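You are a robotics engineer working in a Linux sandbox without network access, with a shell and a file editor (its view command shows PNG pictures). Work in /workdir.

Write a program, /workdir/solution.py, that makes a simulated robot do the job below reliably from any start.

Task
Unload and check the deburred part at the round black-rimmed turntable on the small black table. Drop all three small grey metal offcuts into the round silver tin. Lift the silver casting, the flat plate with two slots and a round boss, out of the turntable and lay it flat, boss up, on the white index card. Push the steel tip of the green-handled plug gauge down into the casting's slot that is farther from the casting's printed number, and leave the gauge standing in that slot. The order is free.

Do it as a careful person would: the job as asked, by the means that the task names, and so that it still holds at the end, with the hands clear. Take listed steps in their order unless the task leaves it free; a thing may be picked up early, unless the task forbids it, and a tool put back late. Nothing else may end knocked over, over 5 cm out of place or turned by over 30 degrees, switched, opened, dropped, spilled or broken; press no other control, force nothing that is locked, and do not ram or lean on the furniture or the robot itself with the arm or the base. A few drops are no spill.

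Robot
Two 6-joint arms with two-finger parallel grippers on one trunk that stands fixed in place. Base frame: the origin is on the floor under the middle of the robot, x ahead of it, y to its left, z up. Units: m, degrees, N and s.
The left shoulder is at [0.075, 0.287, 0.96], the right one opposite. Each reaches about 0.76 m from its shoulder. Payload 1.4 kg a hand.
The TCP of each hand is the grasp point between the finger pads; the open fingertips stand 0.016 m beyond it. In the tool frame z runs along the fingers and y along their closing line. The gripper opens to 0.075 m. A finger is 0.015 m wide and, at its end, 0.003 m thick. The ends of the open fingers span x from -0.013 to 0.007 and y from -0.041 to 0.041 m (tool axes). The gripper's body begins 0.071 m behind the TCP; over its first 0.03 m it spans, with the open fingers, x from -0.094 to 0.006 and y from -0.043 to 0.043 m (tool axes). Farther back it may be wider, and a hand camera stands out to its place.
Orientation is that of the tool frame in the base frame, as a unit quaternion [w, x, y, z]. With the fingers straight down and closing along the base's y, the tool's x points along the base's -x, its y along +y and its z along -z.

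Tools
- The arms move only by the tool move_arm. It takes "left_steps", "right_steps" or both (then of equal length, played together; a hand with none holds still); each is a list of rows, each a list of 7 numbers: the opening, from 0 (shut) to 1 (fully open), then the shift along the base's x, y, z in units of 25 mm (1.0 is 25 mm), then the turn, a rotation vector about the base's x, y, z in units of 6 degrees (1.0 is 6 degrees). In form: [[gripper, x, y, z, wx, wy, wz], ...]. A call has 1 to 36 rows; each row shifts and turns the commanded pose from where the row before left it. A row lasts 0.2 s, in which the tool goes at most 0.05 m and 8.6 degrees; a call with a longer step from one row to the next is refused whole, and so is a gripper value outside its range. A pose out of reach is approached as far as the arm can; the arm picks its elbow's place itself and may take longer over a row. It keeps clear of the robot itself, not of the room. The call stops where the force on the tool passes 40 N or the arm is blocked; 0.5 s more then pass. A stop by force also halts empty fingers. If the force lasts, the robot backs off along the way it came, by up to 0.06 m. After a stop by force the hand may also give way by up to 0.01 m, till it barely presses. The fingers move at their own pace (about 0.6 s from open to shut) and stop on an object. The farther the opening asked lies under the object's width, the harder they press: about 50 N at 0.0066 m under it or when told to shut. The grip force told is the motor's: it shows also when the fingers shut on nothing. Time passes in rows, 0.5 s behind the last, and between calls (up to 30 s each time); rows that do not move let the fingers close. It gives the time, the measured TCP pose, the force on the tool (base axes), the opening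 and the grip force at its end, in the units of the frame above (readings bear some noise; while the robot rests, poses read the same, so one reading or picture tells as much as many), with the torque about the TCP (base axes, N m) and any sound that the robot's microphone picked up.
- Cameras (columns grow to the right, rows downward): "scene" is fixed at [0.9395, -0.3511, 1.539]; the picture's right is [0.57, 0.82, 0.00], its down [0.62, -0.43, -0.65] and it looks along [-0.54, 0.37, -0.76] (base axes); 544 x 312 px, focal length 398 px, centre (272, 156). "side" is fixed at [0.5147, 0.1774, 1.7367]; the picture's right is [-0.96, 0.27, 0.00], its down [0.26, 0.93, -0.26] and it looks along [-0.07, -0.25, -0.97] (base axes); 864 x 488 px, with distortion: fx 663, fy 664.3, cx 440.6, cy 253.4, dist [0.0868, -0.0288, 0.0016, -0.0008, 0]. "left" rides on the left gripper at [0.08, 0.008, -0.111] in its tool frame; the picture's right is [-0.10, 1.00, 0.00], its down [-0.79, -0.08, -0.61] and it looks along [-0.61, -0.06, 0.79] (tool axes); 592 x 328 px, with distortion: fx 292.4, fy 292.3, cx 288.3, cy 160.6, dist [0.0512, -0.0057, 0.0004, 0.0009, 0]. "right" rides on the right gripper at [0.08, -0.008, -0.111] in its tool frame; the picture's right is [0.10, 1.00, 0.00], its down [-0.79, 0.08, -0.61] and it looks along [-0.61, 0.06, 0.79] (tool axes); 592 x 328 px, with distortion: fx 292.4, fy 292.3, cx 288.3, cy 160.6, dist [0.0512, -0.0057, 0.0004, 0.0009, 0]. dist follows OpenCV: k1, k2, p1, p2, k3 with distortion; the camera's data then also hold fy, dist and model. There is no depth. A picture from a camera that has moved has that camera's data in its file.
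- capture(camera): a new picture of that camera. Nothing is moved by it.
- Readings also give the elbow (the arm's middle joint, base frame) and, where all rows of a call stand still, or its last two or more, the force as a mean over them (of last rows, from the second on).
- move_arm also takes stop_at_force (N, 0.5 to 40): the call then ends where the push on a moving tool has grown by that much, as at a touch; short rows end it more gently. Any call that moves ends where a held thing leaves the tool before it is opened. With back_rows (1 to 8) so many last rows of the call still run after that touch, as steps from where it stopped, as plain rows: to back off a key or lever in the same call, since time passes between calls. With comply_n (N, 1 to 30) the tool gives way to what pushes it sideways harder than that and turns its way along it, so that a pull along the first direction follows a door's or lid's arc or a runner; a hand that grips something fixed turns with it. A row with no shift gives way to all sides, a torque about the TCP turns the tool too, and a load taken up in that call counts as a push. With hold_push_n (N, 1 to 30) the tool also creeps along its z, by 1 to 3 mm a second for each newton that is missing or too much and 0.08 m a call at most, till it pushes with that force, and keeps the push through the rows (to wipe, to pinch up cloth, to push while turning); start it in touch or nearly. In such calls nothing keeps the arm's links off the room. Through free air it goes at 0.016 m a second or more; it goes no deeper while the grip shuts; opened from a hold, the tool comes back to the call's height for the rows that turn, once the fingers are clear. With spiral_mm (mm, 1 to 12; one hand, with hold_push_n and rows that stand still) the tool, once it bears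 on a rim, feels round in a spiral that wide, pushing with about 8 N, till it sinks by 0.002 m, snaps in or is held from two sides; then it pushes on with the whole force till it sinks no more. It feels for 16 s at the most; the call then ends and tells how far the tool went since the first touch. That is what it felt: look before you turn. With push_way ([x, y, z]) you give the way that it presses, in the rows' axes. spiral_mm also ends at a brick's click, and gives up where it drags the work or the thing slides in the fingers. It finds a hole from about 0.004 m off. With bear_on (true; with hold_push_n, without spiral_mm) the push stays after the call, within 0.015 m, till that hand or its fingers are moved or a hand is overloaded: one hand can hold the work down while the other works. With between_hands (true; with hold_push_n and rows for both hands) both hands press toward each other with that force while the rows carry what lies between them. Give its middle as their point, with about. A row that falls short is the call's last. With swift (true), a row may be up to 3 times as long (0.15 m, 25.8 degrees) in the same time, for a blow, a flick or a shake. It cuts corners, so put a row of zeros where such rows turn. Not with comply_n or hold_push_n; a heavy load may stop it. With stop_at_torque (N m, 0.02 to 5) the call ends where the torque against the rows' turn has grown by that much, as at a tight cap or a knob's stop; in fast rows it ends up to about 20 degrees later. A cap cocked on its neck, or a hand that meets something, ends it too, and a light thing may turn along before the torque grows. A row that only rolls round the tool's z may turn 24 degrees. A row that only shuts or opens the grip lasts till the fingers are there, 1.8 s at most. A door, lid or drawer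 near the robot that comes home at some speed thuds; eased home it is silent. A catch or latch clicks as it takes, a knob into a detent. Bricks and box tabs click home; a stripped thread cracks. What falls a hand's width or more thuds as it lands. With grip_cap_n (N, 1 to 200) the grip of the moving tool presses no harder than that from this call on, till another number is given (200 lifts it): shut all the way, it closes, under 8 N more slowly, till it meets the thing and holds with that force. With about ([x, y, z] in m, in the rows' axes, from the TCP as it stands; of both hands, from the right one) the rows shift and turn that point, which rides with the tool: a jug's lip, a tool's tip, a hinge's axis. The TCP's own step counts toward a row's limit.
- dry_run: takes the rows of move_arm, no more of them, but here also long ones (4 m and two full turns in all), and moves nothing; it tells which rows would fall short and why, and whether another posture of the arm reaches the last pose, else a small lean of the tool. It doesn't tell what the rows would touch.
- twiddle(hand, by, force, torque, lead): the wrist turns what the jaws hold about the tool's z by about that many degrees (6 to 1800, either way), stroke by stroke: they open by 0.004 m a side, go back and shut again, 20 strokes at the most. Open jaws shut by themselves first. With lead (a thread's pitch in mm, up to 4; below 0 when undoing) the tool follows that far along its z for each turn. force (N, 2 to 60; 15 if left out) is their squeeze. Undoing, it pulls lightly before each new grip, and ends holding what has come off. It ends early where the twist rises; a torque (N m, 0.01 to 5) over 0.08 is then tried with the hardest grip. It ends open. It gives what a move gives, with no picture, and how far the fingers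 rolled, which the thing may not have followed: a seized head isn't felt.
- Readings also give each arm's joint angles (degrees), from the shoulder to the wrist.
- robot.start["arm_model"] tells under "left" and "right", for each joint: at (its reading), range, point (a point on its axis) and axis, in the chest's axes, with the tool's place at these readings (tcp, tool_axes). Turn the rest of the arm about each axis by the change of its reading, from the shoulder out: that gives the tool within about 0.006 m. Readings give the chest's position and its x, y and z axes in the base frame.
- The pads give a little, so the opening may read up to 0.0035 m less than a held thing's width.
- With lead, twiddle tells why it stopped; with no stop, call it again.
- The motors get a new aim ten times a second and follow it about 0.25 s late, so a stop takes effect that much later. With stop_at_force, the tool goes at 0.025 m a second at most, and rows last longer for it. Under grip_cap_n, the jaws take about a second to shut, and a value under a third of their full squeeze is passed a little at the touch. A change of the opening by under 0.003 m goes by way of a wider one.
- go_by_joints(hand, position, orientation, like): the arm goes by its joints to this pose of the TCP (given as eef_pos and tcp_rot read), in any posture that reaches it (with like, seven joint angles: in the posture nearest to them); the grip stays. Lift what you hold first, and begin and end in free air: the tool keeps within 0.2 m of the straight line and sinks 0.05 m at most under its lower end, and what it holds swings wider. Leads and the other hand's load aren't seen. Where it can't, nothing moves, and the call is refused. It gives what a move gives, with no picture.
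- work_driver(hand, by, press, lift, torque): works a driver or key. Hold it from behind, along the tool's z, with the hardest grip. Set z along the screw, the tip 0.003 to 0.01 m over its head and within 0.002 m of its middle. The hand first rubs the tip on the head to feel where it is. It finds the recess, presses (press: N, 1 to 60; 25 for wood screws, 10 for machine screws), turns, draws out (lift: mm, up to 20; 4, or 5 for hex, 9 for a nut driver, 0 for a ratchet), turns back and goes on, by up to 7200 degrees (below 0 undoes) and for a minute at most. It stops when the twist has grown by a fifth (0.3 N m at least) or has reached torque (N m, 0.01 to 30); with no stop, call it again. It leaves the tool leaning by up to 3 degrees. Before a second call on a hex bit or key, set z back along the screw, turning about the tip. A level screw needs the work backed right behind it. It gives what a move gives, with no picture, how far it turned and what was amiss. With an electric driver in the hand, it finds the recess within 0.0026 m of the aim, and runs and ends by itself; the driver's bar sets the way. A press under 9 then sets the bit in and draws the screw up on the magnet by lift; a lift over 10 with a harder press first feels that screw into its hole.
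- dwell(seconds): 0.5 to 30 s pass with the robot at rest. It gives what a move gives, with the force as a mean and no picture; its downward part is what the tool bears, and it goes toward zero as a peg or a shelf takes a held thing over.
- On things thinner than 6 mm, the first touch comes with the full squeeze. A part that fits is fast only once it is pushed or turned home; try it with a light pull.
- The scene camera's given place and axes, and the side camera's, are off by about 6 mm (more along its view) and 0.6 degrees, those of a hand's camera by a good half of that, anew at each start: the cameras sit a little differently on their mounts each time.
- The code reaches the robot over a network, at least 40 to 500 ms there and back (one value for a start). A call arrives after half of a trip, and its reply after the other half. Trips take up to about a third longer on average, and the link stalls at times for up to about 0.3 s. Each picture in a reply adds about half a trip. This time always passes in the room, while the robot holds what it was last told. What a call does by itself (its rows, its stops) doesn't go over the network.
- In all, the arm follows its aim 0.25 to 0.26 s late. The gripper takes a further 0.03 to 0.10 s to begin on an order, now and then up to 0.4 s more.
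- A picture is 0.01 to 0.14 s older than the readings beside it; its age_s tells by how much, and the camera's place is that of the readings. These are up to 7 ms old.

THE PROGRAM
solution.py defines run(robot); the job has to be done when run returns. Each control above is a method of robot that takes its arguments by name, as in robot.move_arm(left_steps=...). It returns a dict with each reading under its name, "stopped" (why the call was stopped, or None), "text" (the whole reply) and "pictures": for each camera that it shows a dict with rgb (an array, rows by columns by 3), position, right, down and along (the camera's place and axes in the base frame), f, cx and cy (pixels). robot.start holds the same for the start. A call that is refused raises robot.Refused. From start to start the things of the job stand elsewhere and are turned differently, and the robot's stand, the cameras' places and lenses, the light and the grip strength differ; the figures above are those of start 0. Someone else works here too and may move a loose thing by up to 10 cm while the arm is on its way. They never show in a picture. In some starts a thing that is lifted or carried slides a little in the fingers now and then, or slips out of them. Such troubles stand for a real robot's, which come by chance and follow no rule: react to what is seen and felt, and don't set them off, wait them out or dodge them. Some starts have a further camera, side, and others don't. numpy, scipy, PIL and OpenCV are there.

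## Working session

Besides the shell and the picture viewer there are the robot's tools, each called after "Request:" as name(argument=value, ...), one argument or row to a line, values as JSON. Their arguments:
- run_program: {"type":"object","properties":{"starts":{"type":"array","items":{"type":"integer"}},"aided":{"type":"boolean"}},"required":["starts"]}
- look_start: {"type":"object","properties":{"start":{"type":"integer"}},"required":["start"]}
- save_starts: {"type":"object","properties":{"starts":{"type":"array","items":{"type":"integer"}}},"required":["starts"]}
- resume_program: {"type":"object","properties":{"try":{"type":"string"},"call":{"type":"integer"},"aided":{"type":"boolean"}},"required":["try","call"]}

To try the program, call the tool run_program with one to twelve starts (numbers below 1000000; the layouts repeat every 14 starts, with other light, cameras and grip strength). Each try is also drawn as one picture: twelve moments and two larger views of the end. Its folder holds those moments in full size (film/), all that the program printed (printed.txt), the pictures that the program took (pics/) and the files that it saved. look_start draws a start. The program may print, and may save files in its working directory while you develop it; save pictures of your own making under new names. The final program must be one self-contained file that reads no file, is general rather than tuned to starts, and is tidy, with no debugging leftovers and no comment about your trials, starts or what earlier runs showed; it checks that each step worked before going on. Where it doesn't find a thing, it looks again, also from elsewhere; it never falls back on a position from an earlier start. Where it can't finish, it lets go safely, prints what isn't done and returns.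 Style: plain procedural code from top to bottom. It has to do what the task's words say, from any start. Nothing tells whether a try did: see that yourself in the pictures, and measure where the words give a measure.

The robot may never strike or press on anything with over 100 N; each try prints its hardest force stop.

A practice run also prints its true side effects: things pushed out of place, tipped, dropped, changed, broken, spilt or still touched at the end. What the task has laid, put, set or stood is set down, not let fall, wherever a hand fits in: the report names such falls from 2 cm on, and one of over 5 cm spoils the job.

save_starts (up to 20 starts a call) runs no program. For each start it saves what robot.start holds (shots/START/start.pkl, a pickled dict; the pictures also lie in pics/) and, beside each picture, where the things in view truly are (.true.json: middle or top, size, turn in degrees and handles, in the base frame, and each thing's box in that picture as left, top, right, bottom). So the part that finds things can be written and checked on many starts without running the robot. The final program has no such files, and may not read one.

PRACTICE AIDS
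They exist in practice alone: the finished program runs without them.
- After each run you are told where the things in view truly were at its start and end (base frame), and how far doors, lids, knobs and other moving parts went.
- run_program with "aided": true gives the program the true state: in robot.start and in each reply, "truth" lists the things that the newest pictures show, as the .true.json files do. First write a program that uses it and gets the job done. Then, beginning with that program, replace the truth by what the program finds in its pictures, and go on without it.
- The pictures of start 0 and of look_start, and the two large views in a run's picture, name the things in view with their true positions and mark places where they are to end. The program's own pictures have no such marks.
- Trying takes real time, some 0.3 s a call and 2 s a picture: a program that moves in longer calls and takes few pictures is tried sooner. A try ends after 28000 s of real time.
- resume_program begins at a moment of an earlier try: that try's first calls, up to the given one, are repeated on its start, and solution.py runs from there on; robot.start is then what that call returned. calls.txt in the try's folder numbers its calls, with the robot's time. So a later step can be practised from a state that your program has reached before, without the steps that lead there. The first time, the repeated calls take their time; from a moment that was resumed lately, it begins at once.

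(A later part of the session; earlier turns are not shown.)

```bash
cd /workdir && cat ex/a.py && for d in runs/020_start*; do echo == $d; cut -c1-220 $d/printed.txt | head -60; done
```

```text
def experiment(robot):
    cell=set_up(robot); look_for_table(cell); survey(cell)
    casting=one(cell,'casting'); cell['things']=others(cell,*all_of(cell,'offcut'))
    arm,grasp=plan_casting_grasp(cell,casting_places(cell)); park(cell,other_arm(cell,arm))
    assert take(cell,arm,casting,grasp,CASTING_OPENING,.04)
    arm.update(load=CASTING_WEIGHT, load_point=apply(arm["grip"], (0.006, 0, 0.01))); R0=arm['read']; C0=arm['command']
    def rep(t,r):
        take_readings(cell,r); s=step_between(arm['read'],arm['command'])
        print(t,r['stopped'],'| rise',((arm['read']-R0)[:3,3]*1e3),'turn',np.degrees(step_between(R0,arm['read'])[3:]),'lag %.0f/%.1f'%(np.linalg.norm(s[:3])*1e3,np.degrees(np.linalg.norm(s[3:]))),'F',arm['force'],'t',r['clock'])
        if r['stopped'] or 'joints' in t: print('     ',[l for l in r['text'].split('\n') if not l.startswith(('left_','right_','clock','chest'))])
        return r['stopped']
    def run_rows(t,goal,spacing=.008,**k):
        poses=[arm['command'],*straight(arm['command'],goal,spacing)]
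        rows=[[0,*(s[:3]/.025),*(np.degrees(s[3:])/6)] for s in map(step_between,poses,poses[1:])]
        r=robot.move_arm(left_steps=np.array(rows).tolist(),**k); arm['command']=goal
        return rep(t,r)
    def by_joints(t,T):
        x,y,z,w=Rotation.from_matrix(T[:3,:3]).as_quat()
        try: r=robot.go_by_joints(hand='left',position=T[:3,3].tolist(),orientation=[w,x,y,z])
        except robot.Refused as e: print(t,'refused',e); return True
        arm['command']=T; return rep(t,r)
    q=joints_for(arm,raised(R0,.045)); TOP=link_frames(arm,q-sag(arm,q))[-1]
    for k in ({},dict(comply_n=30),dict(stop_at_force=40),dict(swift=True),dict(stop_at_torque=5),None,{}):
        bad=by_joints('joints up',TOP) if k is None else run_rows('up %s'%k,TOP,**k)
        if not bad: bad=run_rows('  hold',TOP,**(k or {})) or run_rows('  more',raised(TOP,.02),**(k or {})) or run_rows('  down',C0,**(k or {}))
        if bad: by_joints('  joints back',C0)
== runs/020_start14
up {} stopped in row 16 (left hand): the arm was blocked; the commanded pose is now the measured one | rise [-13.5   7.4   7.1] turn [2.  5.6 0.5] lag 118/18.7 F [-0.6  1.  -0.7] t 84.4
      ["left joints allow a turn about the tool's z of: [100.0, -130.0]", 'stops so far: 1', 'stopped in row 16 (left hand): the arm was blocked; the commanded pose is now the measured one']
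  joints back None | rise [-2.3 -2.9  5.6] turn [-1.4  1.8  0.2] lag 11/2.0 F [-4.5  3.3  4.8] t 85.3
      ['stops so far: 1']
up {'comply_n': 30} stopped in row 16 (left hand): the arm was blocked; the commanded pose is now the measured one | rise [-14.6   7.2   7.8] turn [2.3 6.2 0.4] lag 118/19.3 F [-1.7  0.8 -1.8] t 89.7
      ["left joints allow a turn about the tool's z of: [100.0, -130.0]", 'stops so far: 2', 'stopped in row 16 (left hand): the arm was blocked; the commanded pose is now the measured one']
  joints back None | rise [-3.4 -2.9  5.2] turn [-1.4  2.1  0.1] lag 11/2.2 F [-2.6  2.   5.4] t 90.7
      ['stops so far: 2']
up {'stop_at_force': 40} stopped in row 16 (left hand): the arm was blocked; the commanded pose is now the measured one | rise [-15.8   6.3   6.5] turn [2.3 6.3 0.2] lag 119/19.4 F [-0.9  0.  -2.5] t 96.8
      ["left joints allow a turn about the tool's z of: [100.0, -130.0]", 'stops so far: 3', 'stopped in row 16 (left hand): the arm was blocked; the commanded pose is now the measured one']
  joints back None | rise [-3.  -4.2  4.9] turn [-1.5  1.7  0.1] lag 10/2.0 F [-0.7  1.   5.1] t 97.8
      ['stops so far: 3']
up {'swift': True} stopped in row 16 (left hand): the arm was blocked; the commanded pose is now the measured one | rise [-15.4   7.4   6.1] turn [2.2 6.  0.6] lag 120/19.1 F [-0.5  0.9 -1.6] t 102.2
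      ["left joints allow a turn about the tool's z of: [100.0, -130.0]", 'stops so far: 4', 'stopped in row 16 (left hand): the arm was blocked; the commanded pose is now the measured one']
  joints back None | rise [-3.5 -3.5  4.6] turn [-0.9  1.9 -0.1] lag 10/1.8 F [-2.8  1.6  4.4] t 103.1
      ['stops so far: 4']
up {'stop_at_torque': 5} stopped in row 16 (left hand): the arm was blocked; the commanded pose is now the measured one | rise [-16.1   6.5   5.6] turn [2.4 6.4 0.3] lag 120/19.5 F [-0.1  0.3 -1.3] t 107.5
      ["left joints allow a turn about the tool's z of: [100.0, -130.0]", 'stops so far: 5', 'stopped in row 16 (left hand): the arm was blocked; the commanded pose is now the measured one']
  joints back None | rise [-2.3 -3.4  5. ] turn [-1.2  1.4  0.2] lag 10/1.6 F [0.  0.6 4.9] t 108.5
      ['stops so far: 5']
joints up None | rise [-4.7  3.4 18.9] turn [ 0.9  2.  -0. ] lag 104/14.9 F [  3.7  -1.8 -11.2] t 109.5
      ['stops so far: 5']
  hold stopped in row 1 (left hand): the arm was blocked; the commanded pose is now the measured one | rise [-13.4   5.    5.3] turn [ 1.6  5.1 -0. ] lag 120/18.1 F [-1.4 -0.2 -1.5] t 110.9
      ["left joints allow a turn about the tool's z of: [100.0, -130.0]", 'stops so far: 6', 'stopped in row 1 (left hand): the arm was blocked; the commanded pose is now the measured one']
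  joints back None | rise [-3.  -3.5  4.9] turn [-1.   1.2 -0.2] lag 10/1.3 F [-5.9  3.   4.3] t 111.8
      ['stops so far: 6']
up {} stopped in row 16 (left hand): the arm was blocked; the commanded pose is now the measured one | rise [-14.5   7.6   6. ] turn [2.4 6.2 0.6] lag 120/19.3 F [ 4.4 -1.8 -2.8] t 116.2
      ["left joints allow a turn about the tool's z of: [100.0, -130.0]", 'stops so far: 7', 'stopped in row 16 (left hand): the arm was blocked; the commanded pose is now the measured one']
  joints back None | rise [-2.  -2.7  5.1] turn [-0.7  1.4 -0. ] lag 10/1.3 F [-2.   1.7  4.2] t 117.1
      ['stops so far: 7']
== runs/020_start6
up {} stopped in row 16 (left hand): the arm was blocked; the commanded pose is now the measured one | rise [-14.6   8.    7.1] turn [1.9 5.9 0.7] lag 120/19.2 F [-0.2  0.8 -0.8] t 82.5
      ["left joints allow a turn about the tool's z of: [100.0, -130.0]", 'stops so far: 1', 'stopped in row 16 (left hand): the arm was blocked; the commanded pose is now the measured one']
  joints back None | rise [-3.4 -2.4  5.8] turn [-1.1  2.1  0.5] lag 12/2.3 F [-4.9  3.7  4.9] t 83.3
      ['stops so far: 1']
up {'comply_n': 30} None | rise [-2.   1.2 29.5] turn [0.7 0.9 0.1] lag 94/14.0 F [ 13.   -4.6 -10.1] t 87.2
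  hold stopped in row 1 (left hand): the arm was blocked; the commanded pose is now the measured one | rise [-15.9   6.6   6.9] turn [2.1 6.1 0.5] lag 121/19.4 F [-0.1  0.8 -2.2] t 88.6
      ["left joints allow a turn about the tool's z of: [100.0, -130.0]", 'stops so far: 2', 'stopped in row 1 (left hand): the arm was blocked; the commanded pose is now the measured one']
  joints back None | rise [-3.4 -3.8  5.7] turn [-1.4  2.   0.2] lag 12/2.4 F [2.  0.7 4. ] t 89.4
      ['stops so far: 2']
up {'stop_at_force': 40} stopped in row 16 (left hand): the arm was blocked; the commanded pose is now the measured one | rise [-16.4   7.    6.9] turn [1.9 6.  0.5] lag 121/19.3 F [ 0.7  0.5 -2.1] t 95.7
      ["left joints allow a turn about the tool's z of: [100.0, -130.0]", 'stops so far: 3', 'stopped in row 16 (left hand): the arm was blocked; the commanded pose is now the measured one']
  joints back None | rise [-4.4 -3.8  4.8] turn [-1.4  2.   0.2] lag 11/2.4 F [-0.7  2.2  5.6] t 96.5
      ['stops so far: 3']
up {'swift': True} stopped in row 16 (left hand): the arm was blocked; the commanded pose is now the measured one | rise [-16.3   6.8   5.9] turn [1.9 6.  0.5] lag 122/19.3 F [ 0.1  0.5 -1.1] t 100.8
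      ["left joints allow a turn about the tool's z of: [100.0, -140.0]", 'stops so far: 4', 'stopped in row 16 (left hand): the arm was blocked; the commanded pose is now the measured one']
  joints back None | rise [-3.6 -3.7  4.7] turn [-1.4  2.1  0.2] lag 11/2.4 F [-1.4  1.5  4.4] t 101.7
      ['stops so far: 4']
up {'stop_at_torque': 5} stopped in row 16 (left hand): the arm was blocked; the commanded pose is now the measured one | rise [-18.    6.7   5.9] turn [1.8 6.5 0.2] lag 122/19.6 F [ 0.3  1.2 -1.5] t 106.0
      ["left joints allow a turn about the tool's z of: [100.0, -130.0]", 'stops so far: 5', 'stopped in row 16 (left hand): the arm was blocked; the commanded pose is now the measured one']
  joints back None | rise [-3.8 -3.   4.6] turn [-1.3  2.2  0.4] lag 11/2.5 F [-0.8  1.7  4.2] t 106.8
      ['stops so far: 5']
joints up None | rise [-4.5  1.3 18.6] turn [ 0.6  2.  -0.2] lag 105/15.0 F [ -3.3   1.  -10.2] t 107.7
      ['stops so far: 5']
  hold stopped in row 1 (left hand): the arm was blocked; the commanded pose is now the measured one | rise [-13.4   4.3   5.3] turn [1.3 5.3 0.3] lag 121/18.4 F [-1.6  0.9 -1.4] t 109.0
      ["left joints allow a turn about the tool's z of: [100.0, -130.0]", 'stops so far: 6', 'stopped in row 1 (left hand): the arm was blocked; the commanded pose is now the measured one']
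  joints back None | rise [-3.3 -2.2  4.4] turn [-1.   1.7  0.3] lag 10/1.9 F [-0.5  1.6  4.4] t 109.8
      ['stops so far: 6']
up {} stopped in row 16 (left hand): the arm was blocked; the commanded pose is now the measured one | rise [-17.    7.3   5.4] turn [1.9 6.3 0.5] lag 123/19.5 F [-0.6  0.1 -1.1] t 114.2
      ["left joints allow a turn about the tool's z of: [100.0, -130.0]", 'stops so far: 7', 'stopped in row 16 (left hand): the arm was blocked; the commanded pose is now the measured one']
  joints back None | rise [-3.7 -2.9  4.2] turn [-1.2  2.1  0.2] lag 10/2.3 F [-1.5  1.2  5.6] t 115.0
      ['stops so far: 7']
```

```bash
cd /workdir && cat t30.py; echo -----; cat t31.py; echo ----; cat src/debug.py; cat build.sh; ls runs | tail -40 | tr '\n' ' '
```

```text
from t21 import *
import tools
def calls(d):
    R=pickle.load(open(d+'/log.pkl','rb')); prev=None; cmd={}; good={s:True for s in arm}
    st={s:None for s in arm}
    for s in arm:
        j=json.load(open(d+'/pics/000_%s.json'%s)); st[s]=j
    M=R['moves']; L=[l for l in R['log'] if 'mark' in l][0]['cell']
    cmd={s:L['arms'][s]['command'] for s in arm}; prev={s:L['arms'][s]['read'] for s in arm}
    for c,k,r in M:
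        for side in arm:
            rows=k.get(side+'_steps')
            if rows:
                Ts=[cmd[side]]
                for row in rows: Ts.append(nudge(Ts[-1],np.r_[np.array(row[1:4])*.025,np.radians(row[4:])*6]))
                yield dict(c=c,side=side,Ts=Ts,a=prev[side],b=rp(r,side),r=r,good=good[side])
                cmd[side]=rp(r,side) if r['stopped'] else Ts[-1]
                if r['stopped']: good[side]=False
            prev[side]=rp(r,side)
X=[]
for d in sorted(glob.glob('runs/01[5789]_*')+glob.glob('runs/01[0-4]_*')):
    try:
        for x in calls(d):
            x['run']=d[6:].replace('_start',':'); X.append(x)
    except Exception as e: print(d,repr(e)[:60])
for x in X: x['r']={k:v for k,v in x['r'].items() if k.startswith(x['side']) or k in('stopped','clock')}
pickle.dump(X,open('/tmp/X.pkl','wb')); print(len(X))
-----
from t21 import *
X=pickle.load(open('/tmp/X.pkl','rb')); n=np.linalg.norm
def line(x):
    A=arm[x['side']]; l0=step_between(x['a'],x['Ts'][0])[:3]*1e3; l1=step_between(x['b'],x['Ts'][-1])[:3]*1e3; dc=step_between(x['Ts'][0],x['Ts'][-1])[:3]*1e3; dm=step_between(x['a'],x['b'])[:3]*1e3; last=step_between(x['Ts'][-2],x['Ts'][-1])[:3]*1e3
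    return '%-6s%4d %s rows %2d lag0 %3.0f lag1 %3.0f dlag %2.0f cmd %3.0f (z %3.0f) moved %3.0f last %2.0f (z %3.0f) jlag %s'%(x['run'],x['c'],'STOP' if x['r']['stopped'] else '    ',len(x['Ts'])-1,n(l0),n(l1),n(l1-l0),n(dc),dc[2],n(dm),n(last),last[2],(joints_for(A,x['Ts'][-1])-joints_for(A,x['b']))[1:4].round(1))
G=[x for x in X if x['good']]
if __name__=='__main__':
    for x in G:
        if x['r']['stopped'] and 'blocked' in x['r']['stopped']: print(line(x))
    print()
    P=[x for x in G if not x['r']['stopped'] and distance(x['b'],x['Ts'][-1])>.058]
    print(len(P))
    for x in sorted(P,key=lambda x:distance(x['a'],x['Ts'][0])-distance(x['b'],x['Ts'][-1]))[:24]: print(line(x))
    print()
    for x in sorted(P,key=lambda x:-distance(x['b'],x['Ts'][-1]))[:8]: print(line(x))
----


# ================= debug hooks
import pickle, time, traceback, sys, copy
np.set_printoptions(precision=1, suppress=True, linewidth=220, legacy='1.25')
DBG = dict(calls=0, clock=0, pics=0, truth=None, depth=0, log=[], t0=time.time(), cell=None, moves=[])
NAMES={'finished casting':'casting','index card':'card','offcut tin':'tin','sprue offcut':'offcut','plug gauge':'gauge'}
DBGF=open('dbg.txt','w')
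def P(*a): print('[%d]'%DBG['calls'], ' '*DBG['depth'], *a, file=DBGF, flush=True)
def mm(s): return '%s %s'%(np.array(s[:3])*1e3, np.degrees(s[3:]))
class Proxy:
    def __init__(s, r):
        s.r=r; s.start=r.start; s.Refused=r.Refused
        if OPT.get('noside') and 'pictures' in s.start: s.start['pictures'].pop('side',None)
    def __getattr__(s, n):
        def f(**k):
            r=getattr(s.r,n)(**k); DBG['calls']+=1; DBG['clock']=r.get('clock',DBG['clock'])
            if r.get('truth'): DBG['truth']=r['truth']
            if n!='capture':
                extra=[l for l in r['text'].split('\n') if not l.startswith(('left_','right_','clock','chest')) and 'joints allow' not in l and not l.strip().startswith('stops so far') and l.strip()]
                if r['stopped'] or extra: P('!!',' | '.join(extra)[:300])
                DBG['moves'].append((DBG['calls'],k,{a:b for a,b in r.items() if a not in('text','truth','pictures')}))
            return r
        return f
def strip(cell):
    def th(t): return t and {k:v for k,v in t.items() if k!='model'}
    c={k:v for k,v in cell.items() if k not in('robot','things','arms','room')}
    c['things']=[th(t) for t in cell['things']]; c['room']=cell['room']
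    c['arms']={s:dict(a,held=next((i for i,t in enumerate(cell['things']) if t is a['held']),None)) for s,a in cell['arms'].items()}
    return copy.deepcopy(c)
def unstrip(c,robot):
    c=copy.deepcopy(c); c['robot']=robot
    for t in c['things']: t['model']=MODELS[t['kind']]
    for a in c['arms'].values(): a['held']=None if a['held'] is None else c['things'][a['held']]
    return c
def centre_of(t): return apply(t['T'],UP*.023) if t['kind']=='casting' else apply(t['T'],UP*.025) if t['kind']=='tin' else middle(t)
def vs_truth(t):
    if not DBG['truth'] or 'offset' not in DBG: return ''
    c=[(np.array(x['centre'])+DBG['offset'],x) for x in DBG['truth'] if NAMES.get(x['name'])==t['kind']]
    if not c: return 'unseen'
    p,x=min(c,key=lambda c:np.linalg.norm(c[0]-centre_of(t)))
    return 'err%s yaw %.0f/%s tilt %.1f/%s'%((centre_of(t)-p)*1e3,heading(t['T'][:3,0]),x['yaw'],tilt(t['T']),x['tilt'])
def show(cell):
    for t in cell['things']: P('  .',t['kind'],(centre_of(t)*1e3).round(),'sure' if t['sure'] else 'UNSURE','%.2f'%t.get('support',0),vs_truth(t))
def trace(name, after=None, before=None):
    f=globals()[name]
    def g(*a,**k):
        if before: before(*a,**k)
        DBG['depth']+=1
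        try: r=f(*a,**k)
        finally: DBG['depth']-=1
        if after: after(r,*a,**k)
        else: P(name,'->',r if isinstance(r,(bool,np.bool_,type(None),float,int)) else type(r).__name__)
        return r
    globals()[name]=g
def t_view(v,cell,arm):
    e=hand_error(arm,arm['read']); DBG['pics']+=1
    sup=' '.join('%s %.2f/%d'%(t['kind'][:3],*s) for t in cell['things'] for s in [support([v],[t],others(cell,t))] if s[1]>3)
    P('view',arm['side'],'e',mm(e),'d',mm(e-DBG['e0']),'' if len(arm['samples'])>DBG['n0'] else 'NOT REGISTERED',sup)
    DBG['log'].append(dict(call=DBG['calls'],cam=arm['side'],T=v['T'],K=v['K'],valid=np.packbits(v['valid']),cell=strip(cell),truth=DBG['truth']))
def b_view(cell,arm): DBG['e0']=hand_error(arm,arm['read']); DBG['n0']=len(arm['samples'])
def t_fixed(vs,cell):
    for k,(n,v) in enumerate(zip(cell['cameras'],vs)):
        DBG['log'].append(dict(call=DBG['calls']-len(vs)+1+k,cam=n,T=v['T'],K=v['K'],valid=np.packbits(v['valid']),cell=strip(cell),truth=DBG['truth']))
def t_move(name):
    def t(r,cell,arm,goal,*a,**k):
        if OPT.get('verbose') or not r: P(name,arm['side'],r,'n',DBG['calls']-DBG['c0'+name],'to',(goal[:3,3]*1e3).round(),'miss',mm(step_between(goal,true_pose(arm))),'F',arm['force'],'w %.1f'%(arm['width']*1e3))
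    trace(name,t,lambda *a,**k:DBG.__setitem__('c0'+name,DBG['calls']))
def t_setup(r,cell):
    DBG['cell']=cell; robot=cell['robot']
    c=[x for x in robot.start.get('truth') or [] if x['name']=='finished casting']; DBG['truth']=robot.start.get('truth')
    if c: DBG['offset']=one(cell,'table')['T'][:3,3]-[c[0]['centre'][0]+.0015,c[0]['centre'][1]+.0005,.74]; P('offset',DBG['offset']*1e3)
    for a in cell['arms'].values(): P('mount',a['mount'][:3,3]*1e3)
def checkpoint(name):
    def b(cell,*a,**k):
        P('>>',name); DBG['log'].append(dict(call=DBG['calls'],mark=name,cell=strip(cell),offset=DBG.get('offset')))
    return b
trace('hand_view',t_view,b_view); trace('fixed_views',t_fixed); trace('look_for_table',t_setup)
t_move('travel'); t_move('move_straight')
trace('survey',lambda r,cell,*a,**k:(P('survey'),show(cell)),checkpoint('survey'))
trace('confirm',lambda r,cell,t,v,*a: (not r or OPT.get('verbose')) and P('confirm' if r else 'MISSING',t['kind'],'%.2f/%d'%support(v,[t],others(cell,t)),vs_truth(t)))
trace('all_in_place',lambda r,cell,v: r or (P('MOVED'),show(cell)))
trace('find_again',lambda r,cell,kind,*a,**k: (cell['surveys'] or not is_known(cell,kind)) and P('find_again',kind,is_known(cell,kind),one(cell,kind) and vs_truth(one(cell,kind))))
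trace('read_number',lambda r,cell: P('number side',cell['number side']))
trace('ink',lambda r,cell,v,side: r is None or P('ink',side,'%.3f'%r))
trace('measure_gauge',lambda r,cell,arm: P('tip',r,tip_in_slot(cell)*1e3,'tilt %.1f'%tilt(one(cell,'gauge')['T']),'casting',vs_truth(one(cell,'casting'))))
trace('take',lambda r,cell,arm,t,*a,**k: P('take',t['kind'],r,'w %.1f'%(arm['width']*1e3),vs_truth(t),'F',arm['force']))
def pose_txt(T): return '%s az %.0f lean %.0f side %.0f'%((T[:3,3]*1e3).round(),heading(T[:3,1])-90,np.degrees(np.arcsin(-T[2,0])),np.degrees(np.arcsin(T[2,1])))
def t_plan(name):
    def t(r,*a,**k):
        DBG['planning']-=1
        def txt(x): return [txt(y) for y in x] if isinstance(x,(list,tuple)) else x['side'] if isinstance(x,dict) else pose_txt(x) if getattr(x,'shape',0)==(4,4) else round(float(x),3) if isinstance(x,float) else str(x)
        if not DBG['planning'] and (name not in('plan_insertion',) or DBG['depth']>2): P(name,'%.1fs'%(time.time()-DBG['tp']),txt(r))
    def b(*a,**k):
        if not DBG['planning']: DBG['tp']=time.time()
        DBG['planning']+=1
    DBG['planning']=0; trace(name,t,b)
for n in list(globals()):
    if n.startswith('plan_'): t_plan(n)
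trace('measure_load',lambda r,cell,arm,views,*a,**k: P('measure_load',r,'sup',['%.2f/%d'%support([v],[arm['held']],others(cell,arm['held'])) for v in views],vs_truth(arm['held']),'grip',mm(step_between(DBG['g0'],arm['grip'])),'w %.1f'%(arm['width']*1e3)),lambda cell,arm,*a,**k:DBG.__setitem__('g0',arm['grip']))
for n in ('approach','lower','leave','bring_gauge','line_up_gauge','find_slot','push_gauge_home'): trace(n)
trace('put_back',lambda *a:0,lambda cell,arm: arm['held'] and P('PUT BACK'))
trace('drop_in_tin',lambda r,cell,arm:P('left',cell['offcuts left']))
for n in ('clear_offcuts','place_casting','stand_gauge','set_down_casting','insert_gauge','turn_gauge'):
    if n in globals(): trace(n,lambda *a:0,checkpoint(n))
STEPS=[(globals()[a.__name__],b,c) for a,b,c in STEPS]
_run=run
def run(robot):
    robot=Proxy(robot)
    try:
        if 'experiment' in globals(): experiment(robot)
        else: _run(robot)
    except Exception: traceback.print_exc(file=sys.stdout); traceback.print_exc(file=DBGF)
    finally:
        if DBG['cell']: DBG['log'].append(dict(call=DBG['calls'],mark='end',cell=strip(DBG['cell']),offset=DBG.get('offset')))
        pickle.dump(dict(log=DBG['log'],moves=DBG['moves']),open('log.pkl','wb')); P('clock %.0fs real %.0fs cpu %.0fs'%(DBG['clock'],time.time()-DBG['t0'],time.process_time()))
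if OPT.get('verbose'): trace('bear',lambda r,cell,arm,s:P('bear',s,r,'share %.2f'%share_borne(arm),'lag %.0f'%(distance(arm['read'],arm['command'])*1e3),'z %.0f'%(true_pose(arm)[2,3]*1e3)))
#!/bin/bash
# build.sh            -> final solution.py
# build.sh "dict(verbose=1)" [experiment.py] -> with debug hooks
cd /workdir; cat src/[0-9]_*.py > solution.py
if [ -n "$1" ]; then echo -e "\n\nOPT=$1" >> solution.py; cat src/debug.py >> solution.py; [ -n "$2" ] && cat "$2" >> solution.py; fi
python3 -m py_compile solution.py && wc -l solution.py; rm -rf __pycache__
008_start1 008_start11 008_start9 009_start0 009_start3 010_start0 010_start1 011_start0 012_start0 013_start0 014_start0 015_start0 015_start1 015_start13 015_start2 015_start3 015_start5 015_start8 015_start9 016_start5 017_start0 017_start10 017_start11 017_start12 017_start2 017_start4 017_start6 017_start7 018_start0 018_start6 019_start14 019_start17 019_start20 019_start21 019_start23 019_start24 019_start25 019_start27 020_start14 020_start6 
```

```bash
cd /workdir && cat src/5_job.py | sed -n 1,420p
```

```text
# ---------------------------------------------------------------- picking up and setting down

HOVER = 0.06


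def just_above_table(T, opening, gap):
    """A hand pose shifted up or down till its fingertips are that far from the table."""
    tips = [(x, y * (opening / 2 + 0.003), 0.016) for x in (-0.007, 0.007) for y in (-1, 1)]
    return raised(T, TABLE_HEIGHT + gap - apply(T, tips)[:, 2].min())


def low_obstacles(cell, arm, without=None):
    """Obstacles for planning work right on the table's top, with the other arm parked."""
    table, *things = obstacles(cell, arm, without, parked=True)
    top, *fixtures = table["model"]["solids"]
    return [dict(table, model=dict(solids=[top]), T=raised(table["T"], -0.007)),
            dict(table, model=dict(solids=fixtures)), *things]


def grasp_penalty(cell, arm, T, opening, things, height):
    """Bars a hand pose that can't be reached, and counts narrow gaps and earlier failures against it."""
    if not reaches(arm, T, backed_off(T, height)):
        return np.inf
    narrow = 0
    for rise in (0, 0.02, 0.04):
        narrow = max(narrow, tightness(clearance(arm, backed_off(T, rise), opening, things), 0.002, 0.008))
        if narrow == np.inf:
            break
    return narrow + (max(12 - range_left(arm, T), 0) / 8) ** 2 + 2 * (nearness(T, cell["failed grasps"]) ** 10).sum()


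def go(cell, arm, goal, low=False, within=0.006):
    """Travel to a pose, at last after parking the other hand; fails also if a load is lost on the way."""
    held = arm["held"]
    for attempt in range(4):
        if attempt == 2:
            park(cell, other_arm(cell, arm))
        arrived = travel(cell, arm, goal, low, within)
        if arrived or arm["held"] is not held:
            break
    return arrived and arm["held"] is held


def approach(cell, arm, thing, grasp, opening, height):
    """Bring the open fingers round a thing, looking on the way; fails if anything is not as expected."""
    relative = np.linalg.inv(thing["T"]) @ grasp
    if not go(cell, arm, backed_off(grasp, height)):
        return False
    set_opening(cell, arm, opening)
    views = [hand_view(cell, arm), *fixed_views(cell)]
    if not all_in_place(cell, views) or not confirm(cell, thing, views[:1], freedom(thing) / 2):
        return False
    if (move_straight(cell, arm, backed_off(thing["T"] @ relative, 0.02), 0.012, within=0.004)
            and confirm(cell, thing, [hand_view(cell, arm)], freedom(thing) / 2)
            and move_straight(cell, arm, thing["T"] @ relative, within=0.0015)):
        return True
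    withdraw(cell, arm, 0.04)
    return False


def take(cell, arm, thing, grasp, opening, height):
    """Grip a thing; tells whether the fingers hold something of its width."""
    if approach(cell, arm, thing, grasp, opening, height):
        set_opening(cell, arm, 0)
        thing["sure"] = False
        least, most = GRIP_WIDTHS[thing["kind"]]
        if least < arm["width"] < most:
            arm.update(held=thing, grip=np.linalg.inv(true_pose(arm)) @ thing["T"], taken_at=true_pose(arm))
            return True
        set_opening(cell, arm, opening)
        withdraw(cell, arm, height)
    cell["failed grasps"] = np.r_[cell["failed grasps"], [grasp]]
    return False


def measure_load(cell, arm, views):
    """Find how the held thing sits in the hand, where it may have slid or pivoted; tells whether it was seen."""
    thing, rest, results = arm["held"], others(cell, arm["held"]), []
    least, hand = LEAST_SUPPORT[thing["kind"]], true_pose(arm)
    for pivot, deviations in [(0, spread(2.5, 3)), *product((0, -20, 20, -40, 40), [spread(7, 9)])]:
        trial = dict(thing, T=hand @ turned("y", pivot) @ arm["grip"])
        value = refine(views, trial, rest, deviations)[0]
        worst = min((v * count + 5) / (count + 12) for v, count in (support([view], [trial], rest) for view in views))
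        results.append((value + worst - 0.15 * bool(results), value, trial["T"]))
        if value > 1.5 * least and worst > 0.25:
            break
    _, value, T = max(results, key=lambda result: result[0])
    if value > least:
        thing["T"], arm["grip"] = T, np.linalg.inv(hand) @ T
    return value > least


def lift(cell, arm, height):
    """Raise what has just been gripped and see how it sits; tells whether it is up and still held."""
    goal = raised(true_pose(arm), height)
    for _ in range(3):
        if not arm["held"] or move_straight(cell, arm, goal, 0.005, within=0.008):
            break
    if arm["held"]:
        measure_load(cell, arm, [hand_view(cell, arm), *fixed_views(cell)])
    return arm["held"] is not None and true_pose(arm)[2, 3] > goal[2, 3] - 0.013


def lower(cell, arm, goal):
    """Bring the held thing down to where a hand pose would put it; tells whether it has got there."""
    place = goal @ arm["grip"]
    move_straight(cell, arm, raised(goal, 0.015), 0.01, within=0.003)
    if arm["held"] and measure_load(cell, arm, all_views(cell)) and reaches(arm, place @ np.linalg.inv(arm["grip"])):
        goal = place @ np.linalg.inv(arm["grip"])
    for height, pace, within in ((0.005, 0.005, 0.002), (-0.002, 0.003, None)):
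        if arm["held"]:
            move_straight(cell, arm, raised(goal, height), pace, within)
    return arm["held"] is not None and true_pose(arm)[2, 3] < goal[2, 3] + 0.008


def let_go(cell, arm, play):
    """Hand a load's weight over to what it rests on, and open the fingers by some play."""
    if arm["load"]:
        bear(cell, arm, 0)
    arm.update(held=None, load=0)
    set_opening(cell, arm, arm["width"] + play)


def leave(cell, arm):
    """Let go of the held thing where it rests, draw back and see how it has come to lie."""
    thing, deviations = arm["held"], spread(3, 4, 2, 3)
    let_go(cell, arm, 0.021)
    withdraw(cell, arm, 0.04)
    if thing["kind"] == "gauge" and tilt(thing["T"]) > 45:
        x, y, _ = apply(thing["T"], UP * HANDLE_MIDDLE)
        thing["T"], deviations = flat_pose(x, y, 0, heading(-thing["T"][:3, 2])) @ GAUGE_LYING, SLIDING
    confirm(cell, thing, all_views(cell), deviations)


def put_back(cell, arm):
    """Set a thing that is still held down where it was taken, or else on whatever is under it."""
    if arm["held"] and go(cell, arm, raised(arm["taken_at"], 0.03), low=True):
        lower(cell, arm, arm["taken_at"])
    elif arm["held"]:
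        things, poses = obstacles(cell, arm), [raised(true_pose(arm), -drop) for drop in np.arange(0, 0.2, 0.002)]
        touching = (T for T in poses if clearance(arm, T, arm["width"], things, arm["held"]) < 0.001)
        lower(cell, arm, next(touching, poses[0]))
    if arm["held"]:
        leave(cell, arm)


def post_watcher(cell, arm, targets, away, avoid, **wishes):
    """Set the other hand to watch some points where an arm is going to work, or else park it."""
    park(cell, arm)
    if not watch(cell, other_arm(cell, arm), targets, away, avoid, **wishes):
        park(cell, other_arm(cell, arm))


# ---------------------------------------------------------------- offcuts

def plan_offcut_grasp(cell, offcut):
    """The arm, hand pose and opening with which to take an offcut, best across its width."""
    yaw, centre, options = heading(offcut["T"][:3, 0]), offcut["T"][:3, 3], []
    things = {side: low_obstacles(cell, arm, offcut) for side, arm in cell["arms"].items()}
    for flip, skew, lean, side, (quarter, opening, extra) in product(
            (0, 180), (0, -12, 12, -24, 24), range(-32, 49, 8), (0, -6, 6),
            ((0, 0.034, 0), (0, 0.026, 0.8), (0, 0.021, 3), (90, 0.036, 2.5), (90, 0.03, 4))):
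        T = turned("z", yaw + flip + quarter + skew) @ turned("x", side) @ hand_pose(0, lean)
        T = just_above_table(pose(centre - 0.012 * T[:3, 2]) @ T, opening, 0.0015)
        cost = (skew / 15) ** 2 + (lean / 25) ** 2 + (side / 5) ** 2 + extra
        options += [(cost + np.linalg.norm(centre - arm["base"]) / 0.1, arm, T, opening)
                    for arm in cell["arms"].values()]

    def penalty(arm, T, opening):
        return grasp_penalty(cell, arm, T, opening, things[arm["side"]], HOVER)

    return best_option(options, penalty)[1]


def plan_drop(cell, arm):
    """The hand pose in which to let go of an offcut: as deep in the tin as is safe, beside those already there."""
    tin, things, options = one(cell, "tin"), obstacles(cell, arm), []
    outward = heading(tin["T"][:3, 3] - arm["base"])
    spots = at_height(np.r_[[(0, 0)], circle(0, 0, 0.009, 4), circle(0, 0, 0.017, 8)], 0)
    for swing, lean, spot, height in product((0, -25, 25, -50, 50), range(0, 49, 8), spots, (0.02, 0.03, 0.045, 0.06)):
        T = hand_pose(outward + swing, lean)
        crowding = sum(max(1 - np.linalg.norm(spot - used) / 0.024, 0) for used in cell["drop spots"])
        cost = abs(swing) / 100 + abs(lean - 16) / 50 + height / 0.012 + 2 * crowding
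        T = pose(tin["T"][:3, 3] + spot + UP * height - apply(T, arm["grip"][:3, 3])) @ T
        options.append((cost, T, 0.07 - height, spot))

    def penalty(T, rise, _):
        if not reaches(arm, T, raised(T, rise)):
            return np.inf
        return tightness(clearance(arm, T, arm["width"] + 0.012, things), 0.004, 0.012)

    return best_option(options, penalty)[1]


def drop_in_tin(cell, arm):
    """Carry the held offcut over the tin, make sure of the tin, and let go inside it."""
    for _ in range(4):
        plan = arm["held"] and look_for(cell, "tin") and plan_drop(cell, arm)
        if not plan:
            return
        (goal, rise, spot), tin = plan, one(cell, "tin")
        offset = pose(-tin["T"][:3, 3]) @ goal
        if not go(cell, arm, raised(goal, rise)):
            continue
        view = hand_view(cell, arm)
        if not confirm(cell, tin, [view], spread(3, 0.01, 0.2)):
            find_again(cell, "tin", [view, *fixed_views(cell)])
            continue
        goal = pose(tin["T"][:3, 3]) @ offset
        if move_straight(cell, arm, goal, within=0.004) and arm["held"]:
            cell["things"] = others(cell, arm["held"])
            let_go(cell, arm, 0.012)
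            cell["drop spots"].append(spot)
            cell["offcuts left"] -= 1
        move_straight(cell, arm, raised(goal, rise), 0.012)


def offcuts_are_cleared(cell):
    return cell["offcuts left"] == 0


def clear_offcuts(cell):
    surveys = cell["surveys"]
    for _ in range(12):
        if offcuts_are_cleared(cell) or cell["surveys"] > surveys + 4 or not look_for(cell, "tin"):
            return
        for offcut in sorted(all_of(cell, "offcut"), key=lambda thing: -thing["T"][1, 3]):
            plan = offcut["sure"] and plan_offcut_grasp(cell, offcut)
            if plan:
                arm, grasp, opening = plan
                park(cell, other_arm(cell, arm))
                if take(cell, arm, offcut, grasp, opening, HOVER):
                    withdraw(cell, arm, HOVER)
                    drop_in_tin(cell, arm)
                    put_back(cell, arm)
                break
        else:
            survey(cell)


# ---------------------------------------------------------------- casting

CASTING_WEIGHT = 6.3
CASTING_OPENING = 0.06
CARRY_HEIGHT = 0.075


def off_centre(card, points):
    """A cost for how far points lie from the card's middle."""
    return np.linalg.norm(apply(np.linalg.inv(card["T"]), points)[..., :2] / [0.014, 0.010], axis=-1) ** 1.5


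def casting_places(cell):
    """Costs and poses in which the casting lies on or near the card, clear of its neighbours."""
    card, size = one(cell, "card"), 0.002
    things = low_obstacles(cell, cell["arms"]["left"], one(cell, "casting"))[1:]
    grid = plane_grid(middle(card) - 0.21, middle(card) + 0.21, TABLE_HEIGHT, size)
    gaps = np.min([depth_outside(grid.reshape(-1, 3) + UP * z, things, 0.02) for z in (0.004, 0.02, 0.048)], 0)
    gaps = gaps.reshape(grid.shape[:2]).astype(np.float32)
    costs = np.where(inside_table(one(cell, "table"), grid) > 0.03, off_centre(card, grid), np.inf)
    plate, places = SURFACES["casting"][SURFACES["casting"][:, 2] < 0.001], []
    for yaw in range(-180, 180, 5):
        footprint = np.zeros((101, 101), np.uint8)
        outline = (apply(turned("z", yaw), plate)[:, [1, 0]] / size).round().astype(np.int32) + 50
        cv2.fillConvexPoly(footprint, cv2.convexHull(outline), 1)
        total = costs + tightness(cv2.erode(gaps, footprint, borderValue=0), 0.002, 0.007)
        while total.min() < np.inf:
            i, j = np.unravel_index(total.argmin(), total.shape)
            places.append((total[i, j], flat_pose(*grid[i, j] + UP * 0.002, yaw)))
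            near = 2 + int(total[i, j] / 2)
            total[max(i - near, 0):i + near + 1, max(j - near, 0):j + near + 1] = np.inf
    return places


def plan_casting_place(arm, grip, places, things):
    """The cost and the hand pose of the best place for the casting, held as given.

    The casting may come down on one long edge, since it then pivots between the pads and lies flat.
    """
    costs, poses = (np.array(column) for column in zip(*places))
    options = []
    for pivot in (0, -8, 8, -16, 16, -28, 28):
        hands = poses @ np.linalg.inv(grip) @ turned("y", pivot)
        totals = costs + (pivot / 6) ** 2 + (joints_for(arm, hands)[:, 5] / 90) ** 2
        options += [(totals[k], hands[k]) for k in np.flatnonzero(range_left(arm, hands) > -3)]

    def penalty(T):
        if not reaches(arm, T, raised(T, CARRY_HEIGHT)):
            return np.inf
        return tightness(clearance(arm, T, CASTING_OPENING, things), 0.004, 0.012)

    return best_option(sorted(options, key=lambda option: option[0])[:300], penalty)


def plan_casting_grasp(cell, places):
    """The arm and the grasp round the boss that can both lift the casting and lay it down.

    The fingers close along the casting's length, so that its weight can't swing it between the pads.
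    """
    casting, options = one(cell, "casting"), []
    things = {side: low_obstacles(cell, arm, casting) for side, arm in cell["arms"].items()}
    for arm, side, skew, lean in product(cell["arms"].values(), (-90, 90), (0, -6, 6, -12, 12), range(10, 71, 5)):
        T = casting["T"] @ pose(BOSS + UP * 0.005) @ hand_pose(side + skew, lean)
        options.append(((skew / 3) ** 2 + ((lean - 45) / 25) ** 2, arm, T))
    least = min(cost for cost, _ in places)

    def penalty(arm, T):
        if not reaches(arm, raised(T, 0.035)):
            return np.inf
        narrow = grasp_penalty(cell, arm, T, CASTING_OPENING, things[arm["side"]], 0.04)
        if narrow < np.inf:
            narrow += plan_casting_place(arm, np.linalg.inv(T) @ casting["T"], places, things[arm["side"]])[0] - least
        return narrow

    return best_option(options, penalty)[1]


def watch_card(cell, arm, grasp, places):
    """Set the other hand to watch the card, clear also of the higher poses that are commanded under load."""
    casting = one(cell, "casting")
    grip = np.linalg.inv(grasp) @ casting["T"]
    T, = plan_casting_place(arm, grip, places, low_obstacles(cell, arm, casting))[1]
    hands = T, raised(T, CARRY_HEIGHT), raised(grasp, 0.035)
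    avoid = [part for hand in (*hands, raised(T, CARRY_HEIGHT + 0.07)) for part in arm_body(arm, hand)]
    corners = apply(T @ grip, at_height(rectangle(0, 0, 0.14, 0.08), PLATE + 0.002))
    post_watcher(cell, arm, corners, 0.3, avoid + [dict(casting, T=hand @ grip) for hand in hands])


def set_down_casting(cell, arm, places):
    """Carry the held casting over its place, make sure of the card and its neighbours, and lay it down."""
    for _ in range(5):
        plan = places and plan_casting_place(arm, arm["grip"], places, low_obstacles(cell, arm))[1]
        if not plan or not go(cell, arm, raised(*plan, CARRY_HEIGHT), low=True, within=0.008):
            return
        views = all_views(cell)
        measure_load(cell, arm, views)
        if all_in_place(cell, views):
            goal = plan_casting_place(arm, arm["grip"], places, low_obstacles(cell, arm))[1]
            if not goal or path_length(*goal, *plan) > 0.06:
                continue
            if lower(cell, arm, *goal):
                leave(cell, arm)
            if not arm["held"]:
                return
            move_straight(cell, arm, raised(*goal, CARRY_HEIGHT), within=0.008)
            survey(cell)
        if not arm["held"] or not look_for(cell, "card", "tin"):
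            return
        places = casting_places(cell)


def casting_is_placed(cell):
    if not is_known(cell, "casting", "card"):
        return False
    x, y, z = np.abs(apply(np.linalg.inv(one(cell, "card")["T"]), middle(one(cell, "casting"))))
    return tilt(one(cell, "casting")["T"]) < 2.5 and x < 0.05 and y < 0.036 and z < 0.006


def place_casting(cell):
    """Lay the casting on the card; if it has to land far from the middle, take it anew and do better."""
    for _ in range(6):
        if not look_for(cell, "casting", "card"):
            return
        casting = one(cell, "casting")
        present = off_centre(one(cell, "card"), middle(casting)) if casting_is_placed(cell) else np.inf
        places = casting_places(cell) if present > 3.5 else []
        better = [place for place in places if place[0] < present - 2]
        plan = better and plan_casting_grasp(cell, better)
        if not plan and present < np.inf:
            return
        if not plan:
            survey(cell)
            continue
        arm, grasp = plan
        watch_card(cell, arm, grasp, better)
        if take(cell, arm, casting, grasp, CASTING_OPENING, 0.04):
            arm.update(load=CASTING_WEIGHT, load_point=apply(arm["grip"], (0.006, 0, 0.01)))
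            if lift(cell, arm, 0.035):
                set_down_casting(cell, arm, places)
            put_back(cell, arm)


# ---------------------------------------------------------------- the casting's number

def ink(cell, view, side):
    """How much print a view shows beside the slots on one side of the casting; None if it can't tell."""
    patch = plane_grid((-0.004, 0.032), (0.026, 0.046), PLATE, 0.0005) * [1, side, 1]
    patch = apply(one(cell, "casting")["T"], patch)
    pixels = project(view, patch)
    area = cv2.contourArea(pixels[[0, 0, -1, -1], [0, -1, -1, 0]].astype(np.float32))
    if area < 140 or not visible_cells(view, patch, cell["things"]).all():
        return None
    grey = sample(view["tone"], pixels)[..., :3].mean(2)
    return cv2.morphologyEx(grey, cv2.MORPH_BLACKHAT, np.ones((11, 11))).mean() / grey.mean()


def read_number(cell):
    """Note on which side of the casting its number is printed, looking closer until that is clear."""
    corners = apply(one(cell, "casting")["T"], at_height(rectangle(0.011, 0, 0.03, 0.092), PLATE + 0.002))
    for arm, turn in [(None, 0), *product(cell["arms"].values(), (-40, 40))]:
        if arm:
            park(cell, other_arm(cell, arm))
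            watch(cell, arm, corners, 0.2, turn=turn)
        pairs = [(ink(cell, view, 1), ink(cell, view, -1)) for view in all_views(cell)]
        left, right = np.sum([(0.004, 0.004), *(pair for pair in pairs if None not in pair)], 0)
        if max(left, right) > 3 * min(left, right):
            cell["number side"] = np.sign(left - right)
            return


# ---------------------------------------------------------------- gauge

GAUGE_OPENING = 0.036


def gauge_grip(facing, lean, from_tip, gap=0.0007):
    """Where the lying gauge is in the tool frame when it is taken across its handle."""
    T = hand_pose(facing, lean)
    T = just_above_table(pose(apply(GAUGE_LYING, UP * from_tip) - 0.011 * T[:3, 2]) @ T, GAUGE_OPENING, gap)
    return np.linalg.inv(T) @ GAUGE_LYING
```

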